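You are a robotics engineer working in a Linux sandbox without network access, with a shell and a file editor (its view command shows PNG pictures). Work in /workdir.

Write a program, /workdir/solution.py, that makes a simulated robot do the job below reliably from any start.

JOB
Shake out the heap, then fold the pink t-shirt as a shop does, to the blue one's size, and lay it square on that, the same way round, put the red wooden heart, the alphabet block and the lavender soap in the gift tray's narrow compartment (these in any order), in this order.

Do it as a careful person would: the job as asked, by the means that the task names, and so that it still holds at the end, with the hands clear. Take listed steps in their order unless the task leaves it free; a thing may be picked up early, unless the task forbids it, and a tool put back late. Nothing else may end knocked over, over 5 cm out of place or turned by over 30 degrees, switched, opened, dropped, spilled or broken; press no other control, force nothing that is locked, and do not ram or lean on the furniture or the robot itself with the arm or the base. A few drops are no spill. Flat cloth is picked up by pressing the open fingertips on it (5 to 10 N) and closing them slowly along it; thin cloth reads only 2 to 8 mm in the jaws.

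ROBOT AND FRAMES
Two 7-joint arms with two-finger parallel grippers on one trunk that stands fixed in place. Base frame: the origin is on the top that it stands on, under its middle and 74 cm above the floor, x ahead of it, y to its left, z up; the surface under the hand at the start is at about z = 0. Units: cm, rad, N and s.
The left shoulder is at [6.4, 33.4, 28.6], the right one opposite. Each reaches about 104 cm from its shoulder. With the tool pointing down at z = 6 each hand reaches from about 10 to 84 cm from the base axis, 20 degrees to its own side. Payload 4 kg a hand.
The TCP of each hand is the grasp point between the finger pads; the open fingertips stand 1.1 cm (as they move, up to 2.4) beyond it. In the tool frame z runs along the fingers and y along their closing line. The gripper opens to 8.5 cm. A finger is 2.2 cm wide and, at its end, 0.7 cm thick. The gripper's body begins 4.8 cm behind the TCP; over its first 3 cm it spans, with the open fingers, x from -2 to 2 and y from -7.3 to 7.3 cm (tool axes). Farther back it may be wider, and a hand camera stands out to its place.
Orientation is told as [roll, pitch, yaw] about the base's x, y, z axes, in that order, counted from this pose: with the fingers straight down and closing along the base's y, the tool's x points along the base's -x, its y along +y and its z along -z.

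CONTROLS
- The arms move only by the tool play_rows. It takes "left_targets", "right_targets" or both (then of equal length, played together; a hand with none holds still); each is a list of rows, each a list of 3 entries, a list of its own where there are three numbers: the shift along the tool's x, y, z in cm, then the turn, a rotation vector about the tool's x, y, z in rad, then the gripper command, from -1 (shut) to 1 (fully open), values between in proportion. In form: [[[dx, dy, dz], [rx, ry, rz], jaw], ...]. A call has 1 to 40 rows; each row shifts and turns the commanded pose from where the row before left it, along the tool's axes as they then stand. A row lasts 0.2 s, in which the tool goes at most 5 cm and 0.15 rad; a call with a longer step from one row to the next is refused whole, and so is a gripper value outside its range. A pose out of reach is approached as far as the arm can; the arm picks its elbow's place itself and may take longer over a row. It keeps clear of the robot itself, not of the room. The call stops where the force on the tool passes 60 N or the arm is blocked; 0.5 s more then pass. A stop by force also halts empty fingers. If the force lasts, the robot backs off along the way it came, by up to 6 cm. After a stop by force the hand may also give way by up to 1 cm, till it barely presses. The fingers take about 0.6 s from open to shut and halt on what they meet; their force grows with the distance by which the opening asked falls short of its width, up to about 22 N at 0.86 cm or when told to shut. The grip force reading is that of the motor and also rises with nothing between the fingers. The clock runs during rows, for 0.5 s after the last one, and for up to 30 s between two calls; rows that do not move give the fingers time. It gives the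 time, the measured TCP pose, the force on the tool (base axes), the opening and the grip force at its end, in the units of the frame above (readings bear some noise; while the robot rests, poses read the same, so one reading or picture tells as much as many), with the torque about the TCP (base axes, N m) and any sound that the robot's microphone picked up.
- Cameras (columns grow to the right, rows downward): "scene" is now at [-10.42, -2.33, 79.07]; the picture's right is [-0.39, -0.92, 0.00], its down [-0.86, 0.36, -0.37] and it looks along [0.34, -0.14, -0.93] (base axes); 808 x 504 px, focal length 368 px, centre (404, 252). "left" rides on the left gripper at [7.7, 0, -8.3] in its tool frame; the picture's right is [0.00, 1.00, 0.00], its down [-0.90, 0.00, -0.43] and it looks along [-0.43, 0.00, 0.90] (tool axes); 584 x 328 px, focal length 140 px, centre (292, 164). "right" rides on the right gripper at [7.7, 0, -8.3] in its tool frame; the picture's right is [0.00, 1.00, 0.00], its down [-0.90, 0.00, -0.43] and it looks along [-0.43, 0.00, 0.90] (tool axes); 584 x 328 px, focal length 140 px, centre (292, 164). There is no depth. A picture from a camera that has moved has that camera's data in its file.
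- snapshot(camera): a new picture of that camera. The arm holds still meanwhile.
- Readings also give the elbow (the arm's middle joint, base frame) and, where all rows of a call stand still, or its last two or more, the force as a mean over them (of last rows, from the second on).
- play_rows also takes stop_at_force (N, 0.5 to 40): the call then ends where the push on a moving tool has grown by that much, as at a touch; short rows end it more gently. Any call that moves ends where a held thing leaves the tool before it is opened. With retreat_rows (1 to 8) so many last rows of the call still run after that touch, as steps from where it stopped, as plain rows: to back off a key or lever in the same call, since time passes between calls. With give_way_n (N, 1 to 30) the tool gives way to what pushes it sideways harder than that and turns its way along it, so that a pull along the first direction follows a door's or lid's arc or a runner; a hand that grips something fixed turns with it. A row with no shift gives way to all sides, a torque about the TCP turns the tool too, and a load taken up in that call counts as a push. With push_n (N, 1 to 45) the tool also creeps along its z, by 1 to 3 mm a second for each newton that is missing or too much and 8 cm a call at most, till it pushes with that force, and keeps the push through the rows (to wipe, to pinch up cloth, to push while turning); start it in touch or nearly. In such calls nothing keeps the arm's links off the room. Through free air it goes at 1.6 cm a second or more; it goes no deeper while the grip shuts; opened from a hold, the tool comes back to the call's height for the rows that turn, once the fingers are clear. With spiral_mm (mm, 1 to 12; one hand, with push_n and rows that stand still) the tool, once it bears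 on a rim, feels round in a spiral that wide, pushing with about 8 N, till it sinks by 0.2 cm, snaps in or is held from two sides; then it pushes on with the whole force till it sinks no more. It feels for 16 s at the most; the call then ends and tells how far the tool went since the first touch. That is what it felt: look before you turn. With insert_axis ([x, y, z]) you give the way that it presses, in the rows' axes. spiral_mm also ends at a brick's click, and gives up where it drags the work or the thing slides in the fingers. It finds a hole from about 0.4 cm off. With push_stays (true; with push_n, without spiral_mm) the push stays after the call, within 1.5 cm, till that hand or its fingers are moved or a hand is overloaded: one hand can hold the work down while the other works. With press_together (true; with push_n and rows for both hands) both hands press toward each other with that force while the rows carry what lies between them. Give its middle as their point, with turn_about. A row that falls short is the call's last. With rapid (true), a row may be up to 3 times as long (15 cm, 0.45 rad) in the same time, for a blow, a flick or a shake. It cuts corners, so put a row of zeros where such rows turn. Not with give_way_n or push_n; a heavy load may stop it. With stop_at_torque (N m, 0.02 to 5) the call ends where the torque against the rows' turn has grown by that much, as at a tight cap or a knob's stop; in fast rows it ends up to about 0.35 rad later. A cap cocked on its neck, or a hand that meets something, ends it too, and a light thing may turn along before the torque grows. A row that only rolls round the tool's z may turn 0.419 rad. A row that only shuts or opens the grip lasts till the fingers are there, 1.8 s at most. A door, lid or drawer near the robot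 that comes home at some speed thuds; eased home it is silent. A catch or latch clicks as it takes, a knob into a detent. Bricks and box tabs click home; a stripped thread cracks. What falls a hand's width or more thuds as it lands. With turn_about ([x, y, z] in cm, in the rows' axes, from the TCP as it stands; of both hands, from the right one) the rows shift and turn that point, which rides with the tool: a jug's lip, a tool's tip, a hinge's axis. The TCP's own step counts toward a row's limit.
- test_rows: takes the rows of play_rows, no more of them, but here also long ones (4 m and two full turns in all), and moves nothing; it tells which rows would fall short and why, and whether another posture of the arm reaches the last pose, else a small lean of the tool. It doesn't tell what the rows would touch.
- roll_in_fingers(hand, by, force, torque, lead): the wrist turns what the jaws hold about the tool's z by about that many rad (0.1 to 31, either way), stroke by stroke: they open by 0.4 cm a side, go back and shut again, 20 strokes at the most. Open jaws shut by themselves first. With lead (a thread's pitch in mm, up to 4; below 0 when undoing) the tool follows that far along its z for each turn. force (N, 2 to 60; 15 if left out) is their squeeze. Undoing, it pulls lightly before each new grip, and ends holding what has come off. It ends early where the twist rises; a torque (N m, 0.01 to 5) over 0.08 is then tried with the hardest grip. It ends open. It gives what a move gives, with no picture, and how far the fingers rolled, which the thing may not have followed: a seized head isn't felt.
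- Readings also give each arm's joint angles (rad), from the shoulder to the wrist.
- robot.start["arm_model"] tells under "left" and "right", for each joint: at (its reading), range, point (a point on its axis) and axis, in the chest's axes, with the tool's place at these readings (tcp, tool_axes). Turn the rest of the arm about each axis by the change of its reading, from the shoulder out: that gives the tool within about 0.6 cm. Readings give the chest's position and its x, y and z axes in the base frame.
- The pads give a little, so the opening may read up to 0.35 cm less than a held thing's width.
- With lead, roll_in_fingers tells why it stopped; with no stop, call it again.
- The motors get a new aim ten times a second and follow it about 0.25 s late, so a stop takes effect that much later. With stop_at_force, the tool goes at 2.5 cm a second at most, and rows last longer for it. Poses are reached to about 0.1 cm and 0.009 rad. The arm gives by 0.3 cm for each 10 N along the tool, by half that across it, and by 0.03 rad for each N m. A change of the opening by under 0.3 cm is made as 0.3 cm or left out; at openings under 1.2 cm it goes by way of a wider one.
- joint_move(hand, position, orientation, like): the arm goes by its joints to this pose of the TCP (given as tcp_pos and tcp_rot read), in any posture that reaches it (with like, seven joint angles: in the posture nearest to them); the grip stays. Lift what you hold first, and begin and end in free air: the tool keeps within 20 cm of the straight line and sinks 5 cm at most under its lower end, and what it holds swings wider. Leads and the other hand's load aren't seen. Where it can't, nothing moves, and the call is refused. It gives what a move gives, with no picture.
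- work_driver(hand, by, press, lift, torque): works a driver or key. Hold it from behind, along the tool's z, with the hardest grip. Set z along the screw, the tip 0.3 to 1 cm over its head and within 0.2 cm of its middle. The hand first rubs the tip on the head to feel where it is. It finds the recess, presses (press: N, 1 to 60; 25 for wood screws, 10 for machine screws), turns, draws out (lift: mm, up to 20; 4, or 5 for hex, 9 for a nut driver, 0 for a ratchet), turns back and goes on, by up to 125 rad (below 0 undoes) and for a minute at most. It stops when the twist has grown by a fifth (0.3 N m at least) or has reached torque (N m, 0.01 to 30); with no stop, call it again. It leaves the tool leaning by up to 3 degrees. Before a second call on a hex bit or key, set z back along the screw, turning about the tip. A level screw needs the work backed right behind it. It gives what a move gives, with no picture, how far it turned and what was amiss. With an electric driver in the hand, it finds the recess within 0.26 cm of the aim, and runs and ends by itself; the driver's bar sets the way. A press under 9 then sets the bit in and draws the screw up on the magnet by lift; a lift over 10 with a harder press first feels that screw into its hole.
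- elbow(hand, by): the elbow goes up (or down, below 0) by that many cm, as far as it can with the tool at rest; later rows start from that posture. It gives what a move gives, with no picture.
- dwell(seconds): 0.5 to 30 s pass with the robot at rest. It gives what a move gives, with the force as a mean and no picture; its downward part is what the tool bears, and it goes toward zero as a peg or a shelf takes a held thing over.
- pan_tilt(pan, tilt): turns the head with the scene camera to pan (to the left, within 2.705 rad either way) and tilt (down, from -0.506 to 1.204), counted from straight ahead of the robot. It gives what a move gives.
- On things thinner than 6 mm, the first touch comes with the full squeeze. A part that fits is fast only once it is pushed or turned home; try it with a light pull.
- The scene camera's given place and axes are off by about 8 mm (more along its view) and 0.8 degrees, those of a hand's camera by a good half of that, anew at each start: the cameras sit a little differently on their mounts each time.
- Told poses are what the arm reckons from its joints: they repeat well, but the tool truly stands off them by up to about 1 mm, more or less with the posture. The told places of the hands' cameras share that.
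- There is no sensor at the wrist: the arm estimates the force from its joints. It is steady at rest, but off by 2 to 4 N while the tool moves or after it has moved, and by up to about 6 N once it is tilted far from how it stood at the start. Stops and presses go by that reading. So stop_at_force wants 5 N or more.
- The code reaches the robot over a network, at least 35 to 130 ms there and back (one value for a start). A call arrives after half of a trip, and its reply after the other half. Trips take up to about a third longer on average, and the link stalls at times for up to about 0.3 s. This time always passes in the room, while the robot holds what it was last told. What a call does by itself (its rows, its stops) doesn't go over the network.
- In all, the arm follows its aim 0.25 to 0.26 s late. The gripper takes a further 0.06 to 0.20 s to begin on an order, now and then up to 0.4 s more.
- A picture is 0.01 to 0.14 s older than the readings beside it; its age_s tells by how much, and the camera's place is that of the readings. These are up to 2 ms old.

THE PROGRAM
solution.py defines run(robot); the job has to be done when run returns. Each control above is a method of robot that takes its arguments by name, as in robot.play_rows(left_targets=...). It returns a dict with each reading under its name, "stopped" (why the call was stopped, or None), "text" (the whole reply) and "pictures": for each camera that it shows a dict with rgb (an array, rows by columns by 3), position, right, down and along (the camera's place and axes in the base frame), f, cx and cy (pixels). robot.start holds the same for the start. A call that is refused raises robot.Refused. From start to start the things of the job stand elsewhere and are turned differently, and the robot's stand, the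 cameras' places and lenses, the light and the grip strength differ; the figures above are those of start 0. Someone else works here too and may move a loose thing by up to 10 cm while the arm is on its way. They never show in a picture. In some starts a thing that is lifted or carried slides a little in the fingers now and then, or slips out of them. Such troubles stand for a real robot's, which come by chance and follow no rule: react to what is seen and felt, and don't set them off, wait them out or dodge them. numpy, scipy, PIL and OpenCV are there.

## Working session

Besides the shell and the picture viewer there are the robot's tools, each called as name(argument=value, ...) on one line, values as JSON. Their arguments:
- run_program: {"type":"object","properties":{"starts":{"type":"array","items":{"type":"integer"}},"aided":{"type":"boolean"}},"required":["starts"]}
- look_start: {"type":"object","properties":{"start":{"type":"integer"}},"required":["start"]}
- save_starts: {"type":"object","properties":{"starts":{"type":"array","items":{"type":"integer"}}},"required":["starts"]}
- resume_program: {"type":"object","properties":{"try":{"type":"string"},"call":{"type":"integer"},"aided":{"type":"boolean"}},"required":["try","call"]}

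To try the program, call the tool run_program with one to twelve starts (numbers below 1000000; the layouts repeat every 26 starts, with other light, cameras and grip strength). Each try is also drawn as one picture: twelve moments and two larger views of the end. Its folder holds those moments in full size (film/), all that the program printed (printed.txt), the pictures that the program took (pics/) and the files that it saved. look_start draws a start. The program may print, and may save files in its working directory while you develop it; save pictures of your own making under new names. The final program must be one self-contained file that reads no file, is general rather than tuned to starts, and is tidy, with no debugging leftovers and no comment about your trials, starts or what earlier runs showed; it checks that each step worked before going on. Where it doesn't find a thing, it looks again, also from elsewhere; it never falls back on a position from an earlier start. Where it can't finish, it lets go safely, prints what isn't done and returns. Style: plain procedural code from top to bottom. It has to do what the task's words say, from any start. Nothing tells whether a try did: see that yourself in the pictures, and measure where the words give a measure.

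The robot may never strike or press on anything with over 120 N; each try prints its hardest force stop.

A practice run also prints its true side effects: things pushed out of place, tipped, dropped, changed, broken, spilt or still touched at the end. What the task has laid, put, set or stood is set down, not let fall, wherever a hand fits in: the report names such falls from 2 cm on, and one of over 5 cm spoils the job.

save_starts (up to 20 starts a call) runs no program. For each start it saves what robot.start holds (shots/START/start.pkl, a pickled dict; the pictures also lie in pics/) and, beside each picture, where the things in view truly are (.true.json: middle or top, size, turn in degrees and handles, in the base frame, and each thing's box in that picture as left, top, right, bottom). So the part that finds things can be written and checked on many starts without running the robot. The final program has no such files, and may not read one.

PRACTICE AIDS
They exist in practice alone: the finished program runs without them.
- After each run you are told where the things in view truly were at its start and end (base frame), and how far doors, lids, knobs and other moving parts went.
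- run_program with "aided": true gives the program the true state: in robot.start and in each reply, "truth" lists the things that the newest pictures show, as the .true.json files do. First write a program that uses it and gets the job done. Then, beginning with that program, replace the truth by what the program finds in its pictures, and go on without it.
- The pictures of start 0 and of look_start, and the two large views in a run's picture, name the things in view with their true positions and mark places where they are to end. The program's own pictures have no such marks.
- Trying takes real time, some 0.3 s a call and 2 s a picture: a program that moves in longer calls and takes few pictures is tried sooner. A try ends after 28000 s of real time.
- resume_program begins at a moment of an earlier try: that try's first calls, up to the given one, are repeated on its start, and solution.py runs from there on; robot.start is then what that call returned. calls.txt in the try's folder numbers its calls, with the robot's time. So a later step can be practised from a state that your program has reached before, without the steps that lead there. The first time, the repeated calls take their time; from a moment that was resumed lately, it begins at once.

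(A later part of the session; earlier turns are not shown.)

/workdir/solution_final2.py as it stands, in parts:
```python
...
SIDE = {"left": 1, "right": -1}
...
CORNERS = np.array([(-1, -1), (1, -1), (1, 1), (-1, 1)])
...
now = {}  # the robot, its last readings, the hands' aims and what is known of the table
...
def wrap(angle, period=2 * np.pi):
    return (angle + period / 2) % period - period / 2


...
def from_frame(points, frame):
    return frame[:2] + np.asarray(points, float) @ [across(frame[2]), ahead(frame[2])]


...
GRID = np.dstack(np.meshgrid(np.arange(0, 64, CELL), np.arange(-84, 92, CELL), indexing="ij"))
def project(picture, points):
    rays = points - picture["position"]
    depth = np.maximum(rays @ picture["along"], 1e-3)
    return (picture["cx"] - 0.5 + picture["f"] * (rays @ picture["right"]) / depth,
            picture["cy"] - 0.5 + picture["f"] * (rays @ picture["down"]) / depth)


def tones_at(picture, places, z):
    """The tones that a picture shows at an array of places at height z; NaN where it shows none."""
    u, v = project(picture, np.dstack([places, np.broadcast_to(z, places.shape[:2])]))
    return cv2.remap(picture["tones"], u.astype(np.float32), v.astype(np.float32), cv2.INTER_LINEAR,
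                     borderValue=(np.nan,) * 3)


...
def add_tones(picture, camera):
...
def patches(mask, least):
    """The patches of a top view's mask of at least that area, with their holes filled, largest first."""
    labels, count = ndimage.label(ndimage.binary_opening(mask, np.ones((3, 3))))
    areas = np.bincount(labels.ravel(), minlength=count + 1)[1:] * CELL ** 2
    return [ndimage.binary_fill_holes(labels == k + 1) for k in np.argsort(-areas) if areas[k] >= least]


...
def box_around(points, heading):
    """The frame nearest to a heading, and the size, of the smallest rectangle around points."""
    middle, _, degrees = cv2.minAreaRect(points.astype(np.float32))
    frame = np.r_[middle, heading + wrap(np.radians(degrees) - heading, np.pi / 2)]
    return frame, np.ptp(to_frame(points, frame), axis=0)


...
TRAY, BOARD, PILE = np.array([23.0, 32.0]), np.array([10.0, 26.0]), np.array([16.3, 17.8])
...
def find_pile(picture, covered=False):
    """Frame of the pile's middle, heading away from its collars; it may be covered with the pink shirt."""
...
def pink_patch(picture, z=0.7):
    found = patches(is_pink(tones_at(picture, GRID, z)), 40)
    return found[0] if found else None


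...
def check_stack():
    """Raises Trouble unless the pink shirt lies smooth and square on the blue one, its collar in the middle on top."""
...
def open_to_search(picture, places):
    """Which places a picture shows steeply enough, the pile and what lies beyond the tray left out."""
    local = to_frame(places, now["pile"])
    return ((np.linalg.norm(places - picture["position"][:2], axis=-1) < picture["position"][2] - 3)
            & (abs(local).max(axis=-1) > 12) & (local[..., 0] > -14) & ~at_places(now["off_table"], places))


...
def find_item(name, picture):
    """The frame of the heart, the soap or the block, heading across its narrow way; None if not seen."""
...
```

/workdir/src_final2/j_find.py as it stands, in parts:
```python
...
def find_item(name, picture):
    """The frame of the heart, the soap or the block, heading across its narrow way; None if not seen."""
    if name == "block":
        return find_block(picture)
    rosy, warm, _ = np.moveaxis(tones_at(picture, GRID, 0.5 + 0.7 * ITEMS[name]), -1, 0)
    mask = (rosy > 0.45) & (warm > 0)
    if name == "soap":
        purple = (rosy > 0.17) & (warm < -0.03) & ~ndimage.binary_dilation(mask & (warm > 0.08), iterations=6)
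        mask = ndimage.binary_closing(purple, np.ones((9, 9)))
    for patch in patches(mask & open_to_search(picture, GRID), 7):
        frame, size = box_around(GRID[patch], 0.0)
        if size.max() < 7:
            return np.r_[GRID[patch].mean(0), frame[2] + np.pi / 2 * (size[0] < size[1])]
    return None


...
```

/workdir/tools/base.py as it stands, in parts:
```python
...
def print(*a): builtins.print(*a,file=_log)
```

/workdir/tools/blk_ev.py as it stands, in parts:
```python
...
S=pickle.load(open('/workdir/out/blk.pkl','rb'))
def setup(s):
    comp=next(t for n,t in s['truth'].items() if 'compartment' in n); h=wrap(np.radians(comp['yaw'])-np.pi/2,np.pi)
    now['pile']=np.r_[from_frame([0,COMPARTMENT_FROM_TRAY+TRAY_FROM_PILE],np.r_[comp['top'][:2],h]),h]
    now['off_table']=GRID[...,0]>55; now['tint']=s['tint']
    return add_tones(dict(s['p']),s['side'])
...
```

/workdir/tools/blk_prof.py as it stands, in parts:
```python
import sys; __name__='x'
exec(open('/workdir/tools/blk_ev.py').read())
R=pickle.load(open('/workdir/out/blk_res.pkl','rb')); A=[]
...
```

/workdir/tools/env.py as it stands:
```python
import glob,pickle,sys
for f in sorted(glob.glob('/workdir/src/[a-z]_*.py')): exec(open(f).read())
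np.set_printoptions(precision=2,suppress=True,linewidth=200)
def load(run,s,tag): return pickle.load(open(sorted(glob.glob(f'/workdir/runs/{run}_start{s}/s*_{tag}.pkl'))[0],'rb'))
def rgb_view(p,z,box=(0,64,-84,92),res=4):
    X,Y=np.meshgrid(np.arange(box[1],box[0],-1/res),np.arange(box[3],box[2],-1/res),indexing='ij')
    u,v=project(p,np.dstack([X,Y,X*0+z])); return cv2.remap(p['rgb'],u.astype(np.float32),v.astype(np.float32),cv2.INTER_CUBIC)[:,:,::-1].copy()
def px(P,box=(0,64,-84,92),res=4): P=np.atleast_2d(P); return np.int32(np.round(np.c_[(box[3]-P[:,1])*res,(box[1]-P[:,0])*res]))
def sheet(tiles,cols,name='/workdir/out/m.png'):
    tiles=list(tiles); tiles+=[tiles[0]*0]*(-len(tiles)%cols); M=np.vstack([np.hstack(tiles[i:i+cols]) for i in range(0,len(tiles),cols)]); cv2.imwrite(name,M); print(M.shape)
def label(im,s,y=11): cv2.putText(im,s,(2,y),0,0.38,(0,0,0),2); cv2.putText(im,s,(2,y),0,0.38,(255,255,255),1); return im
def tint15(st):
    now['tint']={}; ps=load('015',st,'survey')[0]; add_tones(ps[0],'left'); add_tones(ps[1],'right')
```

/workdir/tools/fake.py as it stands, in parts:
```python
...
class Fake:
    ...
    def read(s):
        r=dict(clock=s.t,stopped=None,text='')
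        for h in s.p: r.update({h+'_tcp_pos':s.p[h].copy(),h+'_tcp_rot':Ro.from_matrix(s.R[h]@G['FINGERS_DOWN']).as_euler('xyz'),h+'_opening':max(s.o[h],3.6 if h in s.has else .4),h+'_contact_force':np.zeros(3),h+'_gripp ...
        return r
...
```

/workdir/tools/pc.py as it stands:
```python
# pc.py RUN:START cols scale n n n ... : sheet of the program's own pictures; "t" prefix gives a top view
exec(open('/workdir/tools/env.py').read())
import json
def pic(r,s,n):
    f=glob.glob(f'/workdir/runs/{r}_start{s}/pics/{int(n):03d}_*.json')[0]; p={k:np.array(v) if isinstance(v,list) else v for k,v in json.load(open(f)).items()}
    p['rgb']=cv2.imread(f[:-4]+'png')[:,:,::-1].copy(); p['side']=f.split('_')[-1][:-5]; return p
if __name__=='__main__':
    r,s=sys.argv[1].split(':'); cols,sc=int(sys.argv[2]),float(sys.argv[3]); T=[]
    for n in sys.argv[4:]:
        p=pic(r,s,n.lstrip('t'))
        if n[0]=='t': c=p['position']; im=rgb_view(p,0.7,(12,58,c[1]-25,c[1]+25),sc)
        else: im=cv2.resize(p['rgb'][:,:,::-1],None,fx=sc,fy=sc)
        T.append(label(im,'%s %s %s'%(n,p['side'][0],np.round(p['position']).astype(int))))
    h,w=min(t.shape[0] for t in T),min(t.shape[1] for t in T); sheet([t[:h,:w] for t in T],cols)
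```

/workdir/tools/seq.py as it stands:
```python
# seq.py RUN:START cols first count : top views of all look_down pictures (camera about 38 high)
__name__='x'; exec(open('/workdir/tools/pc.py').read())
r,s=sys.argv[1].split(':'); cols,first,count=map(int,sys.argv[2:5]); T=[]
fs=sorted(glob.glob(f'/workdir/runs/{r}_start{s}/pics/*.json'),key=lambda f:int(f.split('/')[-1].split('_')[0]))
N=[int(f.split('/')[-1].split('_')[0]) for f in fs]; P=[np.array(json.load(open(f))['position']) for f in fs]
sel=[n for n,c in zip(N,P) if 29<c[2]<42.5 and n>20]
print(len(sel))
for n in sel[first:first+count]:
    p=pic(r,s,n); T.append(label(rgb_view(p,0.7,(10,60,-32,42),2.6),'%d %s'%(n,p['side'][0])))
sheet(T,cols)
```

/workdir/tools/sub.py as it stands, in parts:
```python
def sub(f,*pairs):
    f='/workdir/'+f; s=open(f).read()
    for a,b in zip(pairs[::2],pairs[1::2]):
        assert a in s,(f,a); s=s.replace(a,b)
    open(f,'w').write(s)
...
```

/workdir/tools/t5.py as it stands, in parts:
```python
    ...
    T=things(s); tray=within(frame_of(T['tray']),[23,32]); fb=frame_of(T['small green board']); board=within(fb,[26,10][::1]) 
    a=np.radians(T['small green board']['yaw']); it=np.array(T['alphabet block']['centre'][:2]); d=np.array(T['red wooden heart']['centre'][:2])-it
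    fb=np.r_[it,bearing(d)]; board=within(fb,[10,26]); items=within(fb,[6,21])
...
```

View /workdir/out/m.png

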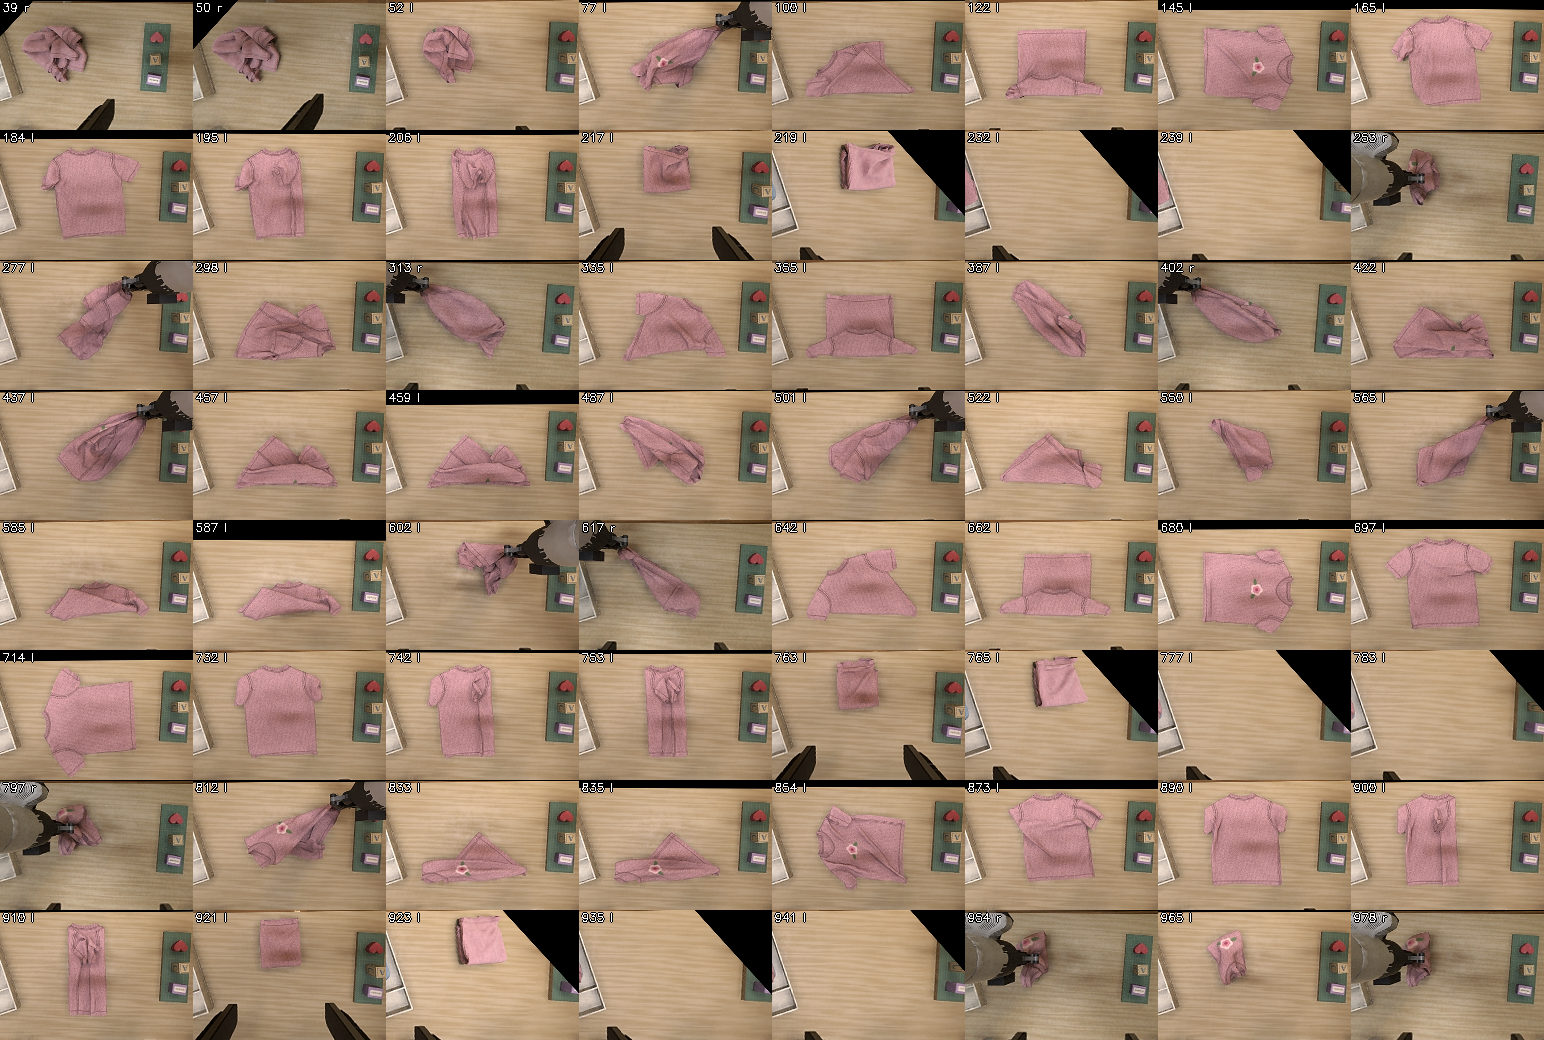

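```bash
cd /workdir; cat > tools/fin2.py <<'E'
# fin2.py RUN start ... : every check_stack picture, with the program's own measures
__name__='x'; exec(open('/workdir/tools/pc.py').read())
run=sys.argv[1]; T=[]; res=11; W=28
num=lambda f:int(f.split('/')[-1].split('_')[0])
def log(*a): print('   ',*[round(float(x),2) if isinstance(x,(float,np.floating)) else x for x in a])
true=lambda n:''
for s in sys.argv[2:]:
    fs=sorted(glob.glob(f'/workdir/runs/{run}_start{s}/pics/*.json'),key=num); now['tint']={}
    for side in SIDE: p=pic(run,s,[num(f) for f in fs if side in f][1]); add_tones(p,side)
    pile=None; done=True
    for f in fs[3:]:
        c=np.array(json.load(open(f))['position'])
        if not 34<c[2]<40 or c[1]<12 or 'left' not in f: continue
        p=pic(run,s,num(f)); add_tones(p,'left'); q=find_pile(p)
        if q is not None and abs(q[1]-c[1])<5: pile=q; done=False; continue
        if done or pile is None or abs(pile[1]-c[1])>5: continue
        done=True; now['pile']=pile
        look_down=lambda m,z,h:(pink_patch(p,h),tones_at(p,GRID,h))
        print(s,num(f))
        try: check_stack(); v='ok'
        except Trouble as e: v=str(e)[-22:]
        g=np.arange(-W/2,W/2,1/res); P=from_frame(np.dstack(np.meshgrid(g,g[::-1])),pile); u,w=project(p,np.dstack([P,P[...,0]*0+5.9]))
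        im=cv2.remap(p['rgb'],u.astype(np.float32),w.astype(np.float32),cv2.INTER_CUBIC)[:,:,::-1].copy()
        q=lambda L:np.int32(np.round((np.atleast_2d(L)*[1,-1]+W/2)*res))
        cv2.polylines(im,[q(CORNERS*PILE/2)],True,(255,0,0),1); T.append(label(im,'%s %d %s'%(s,num(f),v)))
sheet(T,5 if len(T)>8 else 4)
E
python3 tools/fin2.py 045 226 225 228 230 224
```

```text
226 232
    STACKED beyond [2.35 0.19 1.24 0.34] fill 0.89 out 0.58 print 9.0 collar [-0.75  4.35] 0.1 pleats 0.0  
226 777
    STACKED beyond [ 0.07  1.93 -0.01 -0.36] fill 0.83 out 0.47 print 8.69 collar [1.25 7.1 ] 0.1 pleats 0.12  
226 935
    STACKED beyond [-0.48  1.3  -0.01  0.82] fill 0.79 out 0.95 print 9.06 collar [2.25 7.35] 0.1 pleats 0.0  
226 1344
    STACKED beyond [ 0.22  0.92 -0.1   0.02] fill 0.85 out 0.75 print 9.06 collar [0.75 6.1 ] 0.09 pleats 0.0  
225 324
    STACKED beyond [-0.07  0.09 -0.32  0.24] fill 0.91 out 0.24 print 7.81 collar [-1.    6.85] 0.11 pleats 0.0  
228 294
    STACKED beyond [ 0.79  0.13 -0.11 -0.71] fill 0.87 out 0.48 print 9.25 collar [2.5 6.1] 0.11 pleats 0.0  
228 456
    STACKED beyond [ 0.45  0.56 -0.53 -1.64] fill 0.88 out 0.39 print 6.25 collar [1.   4.35] 0.1 pleats 0.0  
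230 293
    STACKED beyond [ 0.4  -0.59 -0.51  0.68] fill 0.86 out 0.36 print 7.12 collar [0.   5.85] 0.07 pleats 0.0  
224 226
    STACKED beyond [ 0.15  0.55 -0.18 -0.32] fill 0.91 out 0.35 print 13.19 collar [1.   6.35] 0.11 pleats 0.0  
(616, 1540, 3)
```

View /workdir/out/m.png

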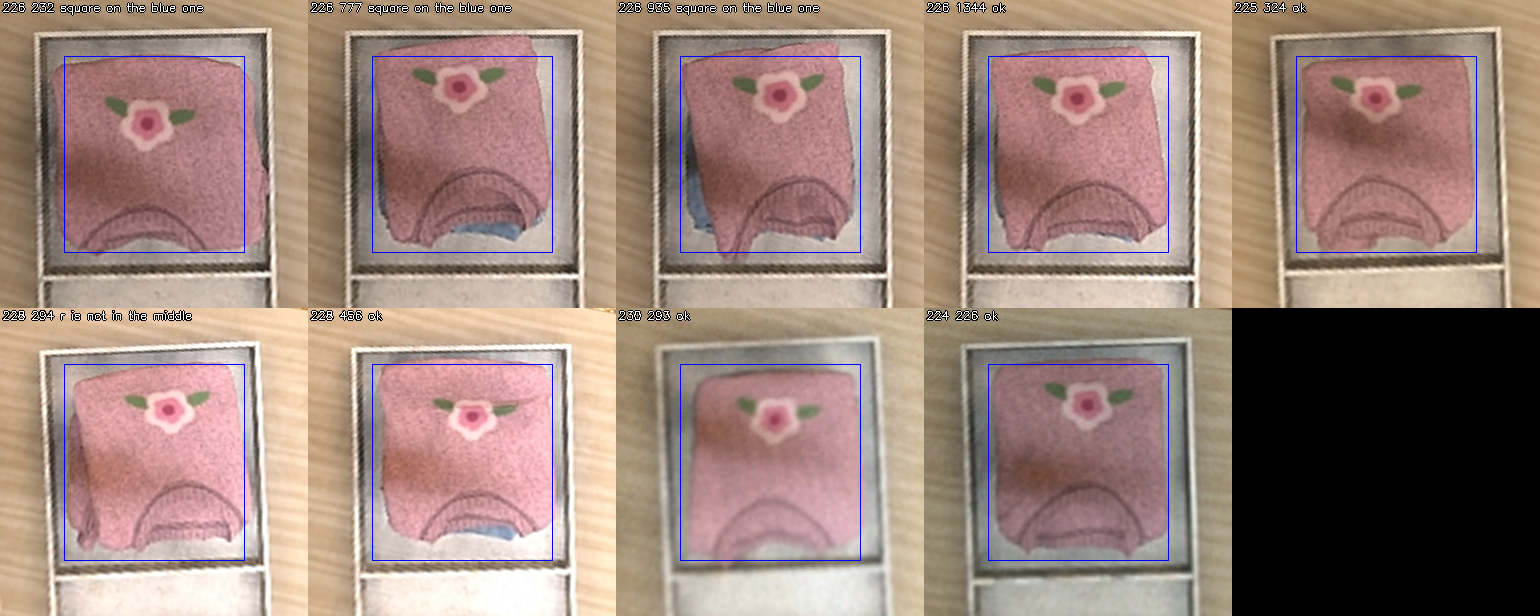

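```bash
cd /workdir; cat > tools/itm.py <<'E'
__name__='x'; exec(open('/workdir/tools/pc.py').read())
run=sys.argv[1]; T=[]; num=lambda f:int(f.split('/')[-1].split('_')[0])
for s in sys.argv[2:]:
    fs=sorted(glob.glob(f'/workdir/runs/{run}_start{s}/pics/*.json'),key=num)
    C=[np.array(json.load(open(f))['position']) for f in fs]
    k=max(i for i,c in enumerate(C) if 35<c[2]<39 and c[1]>12 and i<len(C)-6 and all(d[2]<35 or d[1]<12 for d in C[i+1:]))
    print(s,' '.join('%d%s(%d,%d,%d)'%(num(f),f.split('_')[-1][0],*c) for f,c in list(zip(fs,C))[k:]))
    p=pic(run,s,num(fs[-1])); c=p['position']; T.append(label(rgb_view(p,1.5,(c[0]-24,c[0]+6,c[1]-12,c[1]+26),8)[:240,:304].copy(),s))
sheet(T,4)
E
python3 tools/itm.py 045 $(seq 220 231)
```

```text
220 240l(47,40,36) 242r(48,-30,32) 251r(46,-21,32) 253r(36,-21,22) 255l(47,42,32) 259l(30,-29,19) 271l(47,41,32) 273l(31,49,21) 275r(36,-21,22) 277l(47,41,32) 281l(21,-31,19) 292l(47,41,32) 295l(31,43,19) 297r(36,-21,22) 299r(34,37,32) 303r(36,-12,19) 314r(34,38,32) 316l(30,37,18)
221 242l(47,18,36) 244r(41,-55,32) 252r(49,-52,32) 255r(49,-52,32) 263r(48,-32,32) 265r(43,-32,24) 268r(40,17,32) 272r(45,-29,19) 283r(40,17,32) 285l(34,22,21) 287r(43,-32,24) 289r(39,17,32) 293r(47,-38,19) 304r(40,17,32) 306l(34,16,22) 308r(43,-32,24) 310r(39,17,32) 315r(43,-25,19) 325r(40,17,32) 327l(33,9,23)
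222 230l(46,54,36) 232r(47,-23,32) 241r(40,-11,32) 243r(33,-11,23) 245l(42,52,32) 249l(28,-18,19) 260l(43,51,32) 262l(30,54,22) 265r(33,-11,23) 267l(43,51,32) 271l(19,-19,19) 282l(43,51,32) 284l(33,48,21) 286r(33,-11,23) 288l(43,51,32) 293l(34,-17,19) 303l(43,51,32) 305l(36,42,21)
223 208l(45,57,36) 210r(41,-11,32) 219l(41,0,32) 222l(41,0,24) 224l(38,58,32) 228l(37,-7,19) 239l(38,58,32) 241l(30,65,24) 244l(41,0,24) 246l(38,58,32) 250l(29,-7,19) 261l(38,58,32) 263l(30,59,24) 265l(41,0,24) 267l(38,58,32) 272l(44,-7,19) 282l(38,58,32) 285l(31,52,22)
224 226l(48,26,36) 228r(48,-34,32) 236r(46,-20,32) 239r(46,-20,32) 247r(46,-21,32) 249r(45,-21,24) 252r(39,25,32) 256r(45,-15,19) 268r(45,-21,24) 270r(39,25,32) 274r(41,-3,19) 286r(45,-21,24) 288r(53,-27,24) 290r(38,-16,24) 292r(39,24,32) 297r(38,4,19) 307r(39,25,32) 310l(33,30,20) 312r(45,-21,24) 314r(39,25,32) 318r(39,-11,19) 330r(46,-21,24) 332r(53,-27,24) 334r(38,-16,24) 336l(34,23,21) 338r(39,25,32) 340r(45,-21,24) 342r(39,25,32) 347r(51,-19,19) 357r(39,25,32) 360l(34,16,22)
225 324l(48,37,36) 326r(48,-37,32) 334r(46,-19,32) 336r(46,-19,32) 345r(44,-16,32) 347r(39,-16,24) 349r(36,33,33) 354r(40,-12,19) 373r(39,-16,24) 375r(47,-11,24) 377r(33,-21,21) 379l(32,33,19) 381r(36,33,32) 383r(39,-16,24) 385r(36,33,33) 389r(25,-13,20) 400r(36,33,33) 402l(32,32,19) 404r(39,-16,24) 406r(36,33,33) 411r(40,-5,19) 421r(36,33,33) 423l(34,26,20)
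226 1344l(44,51,36) 1346r(47,-24,32) 1354r(45,-18,32) 1356r(42,-18,24) 1358l(44,48,32) 1362l(37,-25,19) 1372l(45,48,32) 1374l(29,51,21) 1376r(42,-18,24) 1378l(44,48,32) 1382l(28,-25,19) 1392l(45,48,32) 1394l(32,45,20) 1396r(42,-18,24) 1398l(44,48,32) 1402l(45,-26,19) 1413l(44,48,32) 1415l(34,39,20)
227 217l(48,37,36) 219r(48,-31,32) 228r(47,-22,32) 230r(47,-22,32) 239r(46,-20,32) 241r(44,-20,24) 243l(48,37,32) 248l(43,-27,19) 259l(48,36,32) 261l(34,42,20) 263r(44,-20,24) 265l(48,36,32) 270l(49,-25,19) 281l(48,36,32) 283l(35,35,20) 285r(44,-20,24) 287r(38,33,33) 291r(33,-15,19) 303r(44,-20,24) 305r(54,-16,24) 307r(37,-24,22) 309l(34,35,20) 311l(37,16,23) 313r(38,33,32) 318r(35,22,19) 328r(38,33,32) 330l(35,29,21)
228 456l(46,45,36) 458r(48,-29,32) 467r(47,-23,32) 469r(35,-23,21) 471l(46,44,32) 475l(29,-31,19) 486l(46,44,32) 488l(30,48,20) 490r(35,-23,21) 492l(46,43,32) 496l(20,-32,19) 498l(20,-31,24) 500l(20,-27,22) 506r(35,-23,21) 509l(46,44,32) 513l(20,-32,19) 515l(20,-32,24) 525l(46,44,32) 527l(32,42,20) 529r(35,-23,21) 532r(36,39,32) 536r(35,-15,19) 546r(36,39,32) 548l(33,36,20)
229 216l(45,19,36) 218r(46,-46,32) 227r(48,-31,32) 229r(48,-31,32) 237r(48,-29,32) 240r(42,-30,23) 242r(35,20,32) 246r(43,-34,19) 258r(42,-30,23) 260r(49,-36,24) 262r(36,-24,21) 264l(30,20,19) 266l(31,3,24) 269r(34,19,32) 273r(25,6,19) 284r(34,19,32) 286l(30,27,19) 288r(42,-30,23) 290r(34,19,32) 294r(47,-28,19) 305r(34,19,32) 307l(30,20,19) 309r(42,-29,23) 312r(34,19,32) 316r(39,-25,18) 326r(34,19,32) 329l(29,14,20)
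230 293l(48,27,36) 295r(52,-53,32) 304r(52,-38,32) 306r(52,-38,24) 308r(37,25,32) 312r(55,-38,19) 324r(52,-38,24) 326r(52,-29,24) 328r(52,-48,24) 330l(32,22,20) 332l(36,2,24) 335r(36,25,32) 339r(39,-2,19) 349r(36,25,32) 352l(30,28,19) 354r(52,-38,25) 356r(37,25,32) 360r(55,-31,19) 373r(36,25,32) 375l(32,22,20) 377r(52,-39,24) 379r(36,25,32) 383r(55,-46,19) 394r(36,25,32) 396l(33,16,21)
231 202l(45,48,36) 205r(48,-28,32) 213r(46,-19,32) 215r(40,-20,24) 218l(45,46,32) 222l(39,-26,19) 234r(40,-20,24) 236r(48,-15,24) 238r(34,-24,21) 240l(33,43,20) 243l(35,22,21) 245l(46,46,32) 249l(39,13,19) 260l(46,46,32) 262l(31,49,21) 264r(40,-20,24) 266l(46,46,32) 271l(31,-30,19) 282l(46,46,32) 284l(33,43,20) 286r(40,-19,24) 288l(46,46,32) 292l(41,-24,19) 304r(40,-20,24) 306r(48,-15,24) 308r(34,-24,21) 310l(33,43,20) 313l(35,22,21) 315l(45,46,32) 319l(39,24,19) 329l(46,46,32) 332l(34,37,20)
(720, 1216, 3)
```

View /workdir/out/m.png

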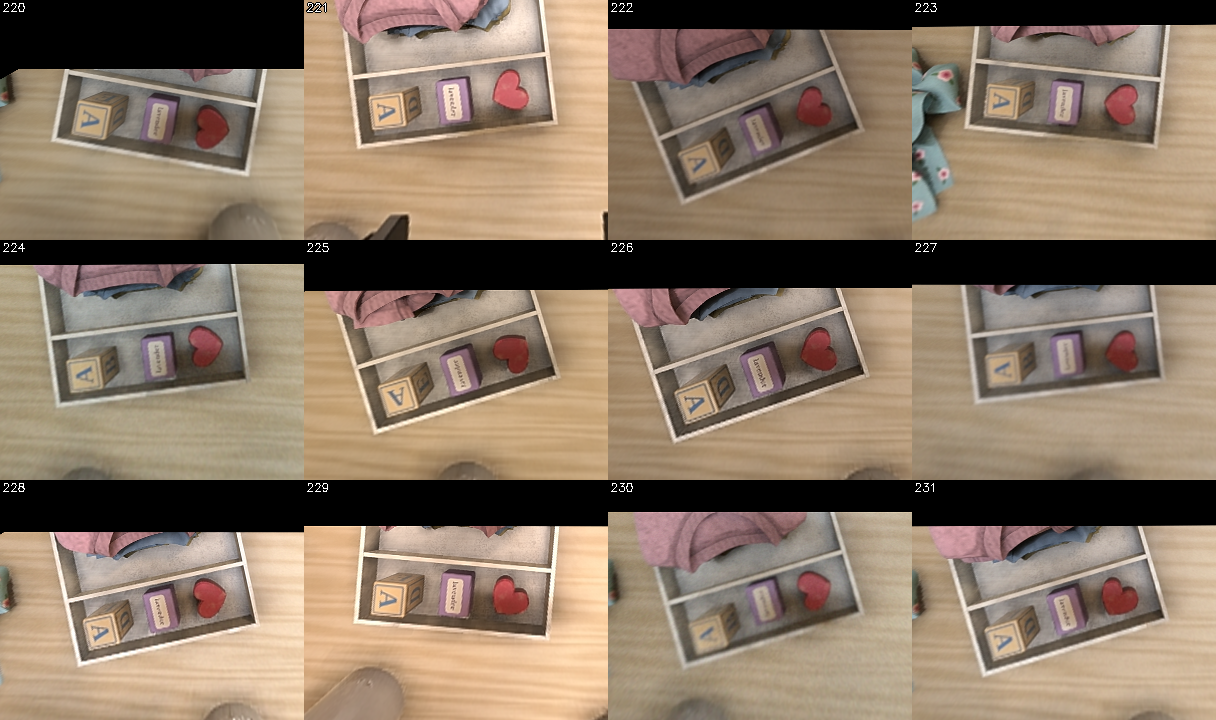

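```bash
cd /workdir; python3 tools/pc.py 045:228 3 0.8 490 496 498 500 513 515; cat > tools/soap.py <<'E'
__name__='x'; exec(open('/workdir/tools/pc.py').read())
run,s='045','228'; num=lambda f:int(f.split('/')[-1].split('_')[0])
fs=sorted(glob.glob(f'/workdir/runs/{run}_start{s}/pics/*.json'),key=num); now['tint']={}
for side in SIDE: p=pic(run,s,[num(f) for f in fs if side in f][1]); add_tones(p,side)
now['pile']=np.array([40.2,45.8,0.22]); now['off_table']=GRID[...,0]>55
for n in (490,496,498,500,513,515):
    p=pic(run,s,n); add_tones(p,p['side']); t=tones_at(p,GRID,2.0); m=np.linalg.norm(GRID-[20.3,-24.7],axis=-1)<1.9
    print(n,find_item('soap',p),np.percentile(t[m],[10,50,90],axis=0).T.round(2).tolist())
E
python3 tools/soap.py
```

```text
(524, 1401, 3)
490 [ 19.7  -24.12   0.  ] [[0.07, 0.39, 0.47], [-0.28, -0.23, -0.06], [-0.79, -0.06, 0.2]]
496 None [[-0.03, 0.1, 0.4], [-0.02, 0.09, 0.16], [-0.67, -0.52, -0.27]]
498 None [[0.02, 0.18, 0.39], [-0.19, 0.01, 0.08], [-0.59, -0.28, -0.09]]
500 [ 20.93 -24.61   0.  ] [[0.01, 0.21, 0.4], [-0.19, 0.0, 0.09], [-0.59, -0.33, -0.14]]
513 None [[-0.0, 0.15, 0.39], [-0.17, 0.03, 0.11], [-0.54, -0.32, -0.1]]
515 [ 20.24 -24.33   0.  ] [[0.05, 0.22, 0.4], [-0.25, -0.08, -0.01], [-0.48, -0.17, 0.01]]
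```

View /workdir/out/m.png

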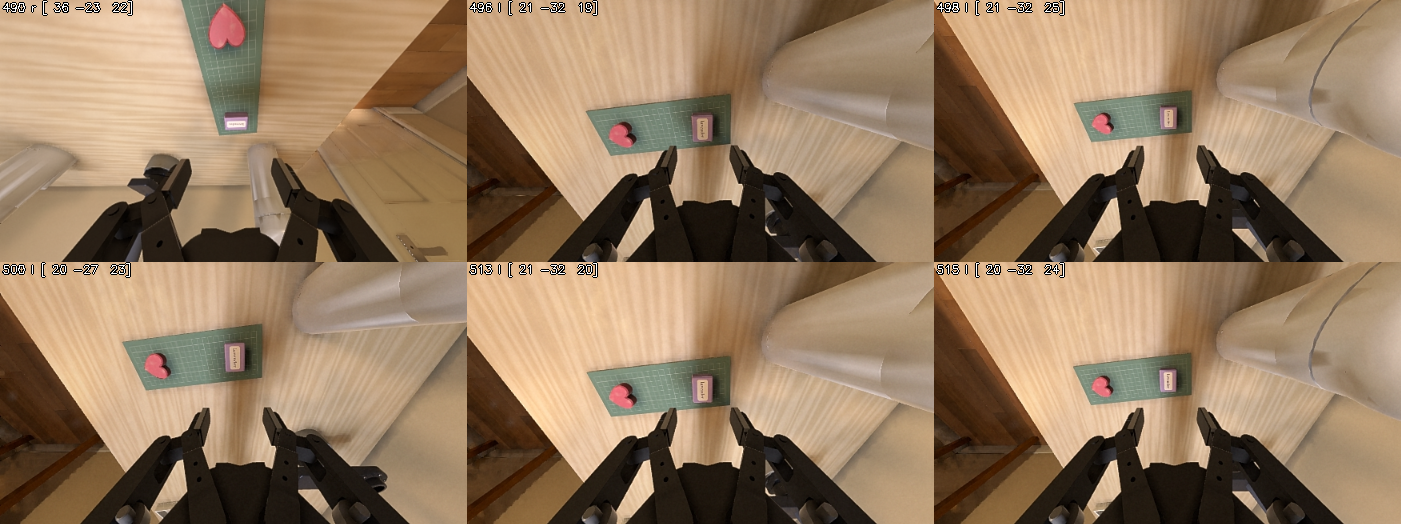

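```bash
cd /workdir; cat > tools/soap_ev.py <<'E'
import sys; args=sys.argv[1:]; sys.argv=sys.argv[:1]; __name__='x'
exec(open('/workdir/tools/blk_ev.py').read())
name=lambda k:S[k]['f'].split('/')[-2].replace('_start',':')+':'+S[k]['f'].split('/')[-1][1:4]
def variant(a,b,c):
    def f(rosy,warm,ok):
        mask=(rosy>0.45)&(warm>0)
        red=mask&(warm>0.08+c*rosy)
        purple=(rosy>0.17)&(warm<a+b*rosy)&~ndimage.binary_dilation(red,iterations=6)
        mask=ndimage.binary_closing(purple,np.ones((9,9)))
        for patch in patches(mask&ok,7):
            frame,size=box_around(GRID[patch],0.0)
            if size.max()<7: return np.r_[GRID[patch].mean(0),frame[2]+np.pi/2*(size[0]<size[1])]
    return f
V=[(-0.03,0,0),(-0.03,0.25,0.2),(-0.03,0.45,0.3),(0,0.45,0.35)]
def one(k):
    s=S[k]; p=setup(s); t=s['truth'].get('lavender soap'); c=np.array(t['centre'])
    u,v=project(p,c); vis=15<u<569 and 12<v<300 and bool(open_to_search(p,c[None,:2])[0])
    rosy,warm,_=np.moveaxis(tones_at(p,GRID,0.5+0.7*2.2),-1,0); ok=open_to_search(p,GRID)
    h=np.array(s['truth']['red wooden heart']['centre']); m=np.linalg.norm(GRID-h[:2],axis=-1)<1.0
    out=[variant(*v)(rosy,warm,ok) for v in V]
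    return k,vis,[None if f is None else (np.linalg.norm(f[:2]-c[:2]),np.degrees(wrap(f[2]-np.radians(t['yaw']+90),np.pi))) for f in out],np.nanmedian(rosy[m]),np.nanmedian(warm[m])
import warnings; warnings.simplefilter('ignore')
R=[one(k) for k in range(len(S))]
for i,v in enumerate(V):
    g=[r[2][i] for r in R if r[2][i] is not None and r[2][i][0]<1.5]
    print(v,'vis',sum(r[1] for r in R),'good',len(g),np.percentile(np.abs(g),[50,90,98],axis=0).T.round(2).tolist())
    print('  missed',[name(r[0]) for r in R if r[1] and r[2][i] is None]); print('  wrong',[(name(r[0]),round(r[2][i][0],1)) for r in R if r[2][i] is not None and r[2][i][0]>=1.5])
H=np.array([r[3:] for r in R]); H=H[H[:,0]>0.3]; print('heart rosy',np.percentile(H[:,0],[0,2,50,100]),'warm/rosy',np.percentile(H[:,1]/H[:,0],[0,2,10,50,100]))
E
time python3 tools/soap_ev.py
```

```text
(-0.03, 0, 0) vis 293 good 285 [[0.18, 0.64, 1.03], [0.87, 3.38, 9.0]]
  missed ['044:160:107', '044:160:179', '044:167:033', '044:167:055', '044:167:077', '044:167:099', '044:167:121', '044:167:143', '044:172:033']
  wrong [('044:156:033', np.float64(1.6)), ('044:158:031', np.float64(17.0)), ('044:158:083', np.float64(71.0)), ('044:162:140', np.float64(1.7)), ('044:165:035', np.float64(24.7)), ('044:165:081', np.float64(71.1)), ('044:165:101', np.float64(71.0)), ('044:165:121', np.float64(70.7)), ('044:165:129', np.float64(84.5)), ('044:165:141', np.float64(70.7)), ('044:182:033', np.float64(1.6))]
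(-0.03, 0.25, 0.2) vis 293 good 291 [[0.17, 0.55, 0.97], [0.81, 3.29, 8.75]]
  missed ['044:158:031', '044:160:107', '044:160:179', '044:172:033']
  wrong [('044:156:033', np.float64(1.6)), ('044:158:017', np.float64(16.7)), ('044:158:041', np.float64(16.8)), ('044:158:057', np.float64(51.7)), ('044:158:061', np.float64(51.8)), ('044:158:083', np.float64(71.6)), ('044:158:089', np.float64(73.5)), ('044:158:099', np.float64(71.4)), ('044:158:103', np.float64(71.5)), ('044:159:037', np.float64(21.3)), ('044:159:061', np.float64(61.0)), ('044:159:103', np.float64(78.9)), ('044:159:130', np.float64(78.9)), ('044:159:155', np.float64(78.9)), ('044:162:140', np.float64(1.7)), ('044:165:035', np.float64(24.8)), ('044:165:077', np.float64(70.1)), ('044:165:081', np.float64(71.0)), ('044:165:087', np.float64(83.9)), ('044:165:089', np.float64(72.6)), ('044:165:091', np.float64(84.9)), ('044:165:097', np.float64(69.9)), ('044:165:101', np.float64(70.8)), ('044:165:107', np.float64(83.7)), ('044:165:109', np.float64(72.4)), ('044:165:111', np.float64(85.0)), ('044:165:117', np.float64(70.4)), ('044:165:121', np.float64(70.8)), ('044:165:127', np.float64(83.6)), ('044:165:129', np.float64(72.5)), ('044:165:137', np.float64(70.4)), ('044:165:141', np.float64(70.8)), ('044:165:147', np.float64(83.7)), ('044:165:149', np.float64(72.5)), ('044:165:157', np.float64(70.3)), ('044:165:161', np.float64(70.9)), ('044:165:167', np.float64(70.5)), ('044:165:173', np.float64(74.7)), ('044:165:181', np.float64(70.3)), ('044:165:185', np.float64(70.8)), ('044:166:059', np.float64(64.1)), ('044:182:033', np.float64(1.6))]
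(-0.03, 0.45, 0.3) vis 293 good 290 [[0.17, 0.52, 0.97], [0.7, 3.0, 8.76]]
  missed ['044:158:031', '044:160:107', '044:160:109', '044:160:179', '044:172:033']
  wrong [('037:118:551', np.float64(21.7)), ('037:118:579', np.float64(59.5)), ('037:121:204', np.float64(47.7)), ('037:122:394', np.float64(67.5)), ('044:156:033', np.float64(1.6)), ('044:158:035', np.float64(17.7)), ('044:158:059', np.float64(52.0)), ('044:158:061', np.float64(51.7)), ('044:158:103', np.float64(71.3)), ('044:159:120', np.float64(34.5)), ('044:159:159', np.float64(32.2)), ('044:160:059', np.float64(68.8)), ('044:160:083', np.float64(68.9)), ('044:160:105', np.float64(69.0)), ('044:160:129', np.float64(68.3)), ('044:160:171', np.float64(83.9)), ('044:162:100', np.float64(58.3)), ('044:162:110', np.float64(58.3)), ('044:162:140', np.float64(1.7)), ('044:165:035', np.float64(24.9)), ('044:165:077', np.float64(73.1)), ('044:165:081', np.float64(71.0)), ('044:165:087', np.float64(83.5)), ('044:165:089', np.float64(73.0)), ('044:165:091', np.float64(81.2)), ('044:165:097', np.float64(73.1)), ('044:165:101', np.float64(70.9)), ('044:165:107', np.float64(83.4)), ('044:165:109', np.float64(72.7)), ('044:165:111', np.float64(60.4)), ('044:165:117', np.float64(73.2)), ('044:165:121', np.float64(70.9)), ('044:165:127', np.float64(83.4)), ('044:165:129', np.float64(73.0)), ('044:165:131', np.float64(60.4)), ('044:165:141', np.float64(70.9)), ('044:165:147', np.float64(72.3)), ('044:165:149', np.float64(72.9)), ('044:165:151', np.float64(60.3)), ('044:165:157', np.float64(73.5)), ('044:165:161', np.float64(70.9)), ('044:165:181', np.float64(73.2)), ('044:165:185', np.float64(70.9)), ('044:182:033', np.float64(1.6))]
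(0, 0.45, 0.35) vis 293 good 287 [[0.17, 0.49, 0.97], [0.8, 3.0, 8.78]]
  missed ['042:132:310', '044:158:031', '044:160:063', '044:160:087', '044:160:107', '044:160:109', '044:160:179', '044:172:033']
  wrong [('037:118:551', np.float64(21.9)), ('037:118:579', np.float64(59.5)), ('037:121:204', np.float64(48.0)), ('037:122:394', np.float64(68.0)), ('037:129:387', np.float64(61.8)), ('044:156:033', np.float64(1.6)), ('044:158:035', np.float64(17.7)), ('044:158:061', np.float64(51.6)), ('044:158:103', np.float64(71.3)), ('044:159:037', np.float64(16.0)), ('044:159:061', np.float64(44.3)), ('044:159:120', np.float64(34.4)), ('044:159:159', np.float64(32.1)), ('044:162:100', np.float64(58.3)), ('044:162:104', np.float64(58.2)), ('044:162:110', np.float64(58.3)), ('044:162:140', np.float64(1.7)), ('044:165:035', np.float64(28.1)), ('044:165:077', np.float64(73.1)), ('044:165:079', np.float64(61.7)), ('044:165:081', np.float64(71.0)), ('044:165:087', np.float64(83.4)), ('044:165:091', np.float64(60.4)), ('044:165:099', np.float64(61.8)), ('044:165:101', np.float64(70.9)), ('044:165:107', np.float64(83.4)), ('044:165:109', np.float64(72.7)), ('044:165:111', np.float64(60.4)), ('044:165:117', np.float64(73.1)), ('044:165:119', np.float64(61.8)), ('044:165:121', np.float64(73.8)), ('044:165:127', np.float64(83.3)), ('044:165:131', np.float64(60.4)), ('044:165:139', np.float64(61.8)), ('044:165:141', np.float64(73.8)), ('044:165:147', np.float64(83.4)), ('044:165:151', np.float64(60.4)), ('044:165:157', np.float64(73.4)), ('044:165:159', np.float64(61.7)), ('044:165:161', np.float64(71.0)), ('044:165:185', np.float64(73.9)), ('044:166:055', np.float64(62.2)), ('044:166:065', np.float64(61.9)), ('044:166:081', np.float64(61.6)), ('044:167:181', np.float64(66.6)), ('044:182:033', np.float64(1.6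)), ('044:182:071', np.float64(52.8))]
heart rosy [0.35 0.65 0.84 0.93] warm/rosy [0.12 0.23 0.32 0.43 1.07]
real	1m7.914s
user	1m5.715s
sys	0m2.765s
```

```bash
cd /workdir; python3 - <<'E'
s=open('tools/soap_ev.py').read()
s=s.replace("red=mask&(warm>0.08+c*rosy)","red=(rosy>c)&(warm>0.08)").replace("V=[(-0.03,0,0),(-0.03,0.25,0.2),(-0.03,0.45,0.3),(0,0.45,0.35)]","V=[(-0.03,0,0.45),(-0.03,0.25,0.55),(-0.05,0.3,0.55),(-0.08,0.4,0.55)]")
s=s.replace("r[2][i][0]>=1.5]","r[2][i][0]>=1.5 and np.linalg.norm(np.array(S[r[0]]['truth']['pink baby t-shirt']['centre'][:2])-S[r[0]]['truth']['folded blue baby t-shirt']['centre'][:2])<6]")
s+='''
exec(open('/workdir/tools/pc.py').read())
run,s='045','228'; num=lambda f:int(f.split('/')[-1].split('_')[0])
fs=sorted(glob.glob(f'/workdir/runs/{run}_start{s}/pics/*.json'),key=num); now['tint']={}
for side in SIDE: p=pic(run,s,[num(f) for f in fs if side in f][1]); add_tones(p,side)
now['pile']=np.array([40.2,45.8,0.22]); now['off_table']=GRID[...,0]>55
for n in (490,496,498,500,513,515):
    p=pic(run,s,n); add_tones(p,p['side']); rosy,warm,_=np.moveaxis(tones_at(p,GRID,2.04),-1,0)
    print(n,[variant(*v)(rosy,warm,open_to_search(p,GRID)) for v in V])
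'''
open('tools/soap_ev.py','w').write(s)
E
python3 tools/soap_ev.py; sed -n 455,472p runs/045_start228/calls.txt
```

```text
(-0.03, 0, 0.45) vis 293 good 285 [[0.18, 0.64, 1.03], [0.87, 3.38, 9.0]]
  missed ['044:160:107', '044:160:179', '044:167:033', '044:167:055', '044:167:077', '044:167:099', '044:167:121', '044:167:143', '044:172:033']
  wrong []
(-0.03, 0.25, 0.55) vis 293 good 291 [[0.17, 0.55, 0.97], [0.81, 3.29, 8.75]]
  missed ['044:158:031', '044:160:107', '044:160:179', '044:172:033']
  wrong []
(-0.05, 0.3, 0.55) vis 293 good 291 [[0.17, 0.55, 0.97], [0.81, 3.29, 8.75]]
  missed ['044:158:031', '044:160:107', '044:160:179', '044:172:033']
  wrong []
(-0.08, 0.4, 0.55) vis 293 good 291 [[0.17, 0.55, 0.97], [0.87, 3.0, 8.14]]
  missed ['044:158:031', '044:160:107', '044:160:179', '044:172:033']
  wrong []
heart rosy [0.35 0.65 0.84 0.93] warm/rosy [0.12 0.23 0.32 0.43 1.07]
490 [array([ 19.7 , -24.12,   0.  ]), array([ 19.7 , -24.12,   0.  ]), array([ 19.7 , -24.12,   0.  ]), array([ 19.7 , -24.12,   0.  ])]
496 [None, array([ 20.14, -24.36,   0.  ]), array([ 20.14, -24.33,   0.  ]), array([ 20.15, -24.34,   0.  ])]
498 [None, array([ 20.33, -24.17,   0.  ]), array([ 20.33, -24.17,   0.  ]), array([ 20.33, -24.17,   0.  ])]
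500 [array([ 20.93, -24.61,   0.  ]), array([ 20.27, -24.15,   0.  ]), array([ 20.27, -24.15,   0.  ]), array([ 20.27, -24.16,   0.  ])]
513 [None, array([ 20.19, -24.38,   0.  ]), array([ 20.19, -24.38,   0.  ]), array([ 20.19, -24.38,   0.  ])]
515 [array([ 20.24, -24.33,   0.  ]), array([ 20.23, -24.38,   0.  ]), array([ 20.23, -24.38,   0.  ]), array([ 20.23, -24.38,   0.  ])]
455 861.8 s snapshot
456 865.4 s play_rows
457 865.5 s snapshot
458 868.3 s play_rows
459 873.4 s play_rows
460 874.3 s play_rows
461 874.5 s snapshot
462 876.3 s play_rows
463 876.4 s snapshot
464 877.8 s play_rows
465 881.2 s play_rows
466 883.3 s play_rows
467 884.5 s play_rows
468 891.2 s play_rows
469 892.4 s play_rows
470 894.6 s play_rows
471 898.4 s play_rows
472 901.6 s play_rows
```

```bash
cd /workdir; python3 - <<'E'
exec(open('/workdir/tools/sub.py').read())
sub('j_find.py' if False else 'src/j_find.py','''        purple = (rosy > 0.17) & (warm < -0.03) & ~ndimage.binary_dilation(mask & (warm > 0.08), iterations=6)
        mask = ndimage.binary_closing(purple, np.ones((9, 9)))''','''        near_red = ndimage.binary_dilation((rosy > 0.55) & (warm > 0.08), iterations=6)
        mask = ndimage.binary_closing((rosy > 0.17) & (warm < 0.3 * rosy - 0.05) & ~near_red, np.ones((9, 9)))''')
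E
grep -n "near_red" src/j_find.py; cat tools/sub.py; python3 tools/seq.py 045:226 8 64 40 && cp out/m.png out/m1.png; python3 tools/seq.py 045:225 8 0 24 && cp out/m.png out/m2.png; python3 tools/seq.py 045:230 8 0 24 && cp out/m.png out/m3.png; python3 -c "
import cv2,numpy as np
cv2.imwrite('out/m.png',np.vstack([cv2.imread('out/m%d.png'%k)[:h] for k,h in ((1,520),(2,390),(3,260))]))"
```

```text
47:        near_red = ndimage.binary_dilation((rosy > 0.55) & (warm > 0.08), iterations=6)
48:        mask = ndimage.binary_closing((rosy > 0.17) & (warm < 0.3 * rosy - 0.05) & ~near_red, np.ones((9, 9)))
def sub(f,*pairs):
    f='/workdir/'+f; s=open(f).read()
    for a,b in zip(pairs[::2],pairs[1::2]):
        assert a in s,(f,a); s=s.replace(a,b)
    open(f,'w').write(s)
def between(f,a,b,new):
    f='/workdir/'+f; s=open(f).read(); i=s.index(a); j=s.index(b,i) if b else len(s); open(f,'w').write(s[:i]+new+s[j:])
100
(650, 1544, 3)
32
(390, 1544, 3)
31
(390, 1544, 3)
```

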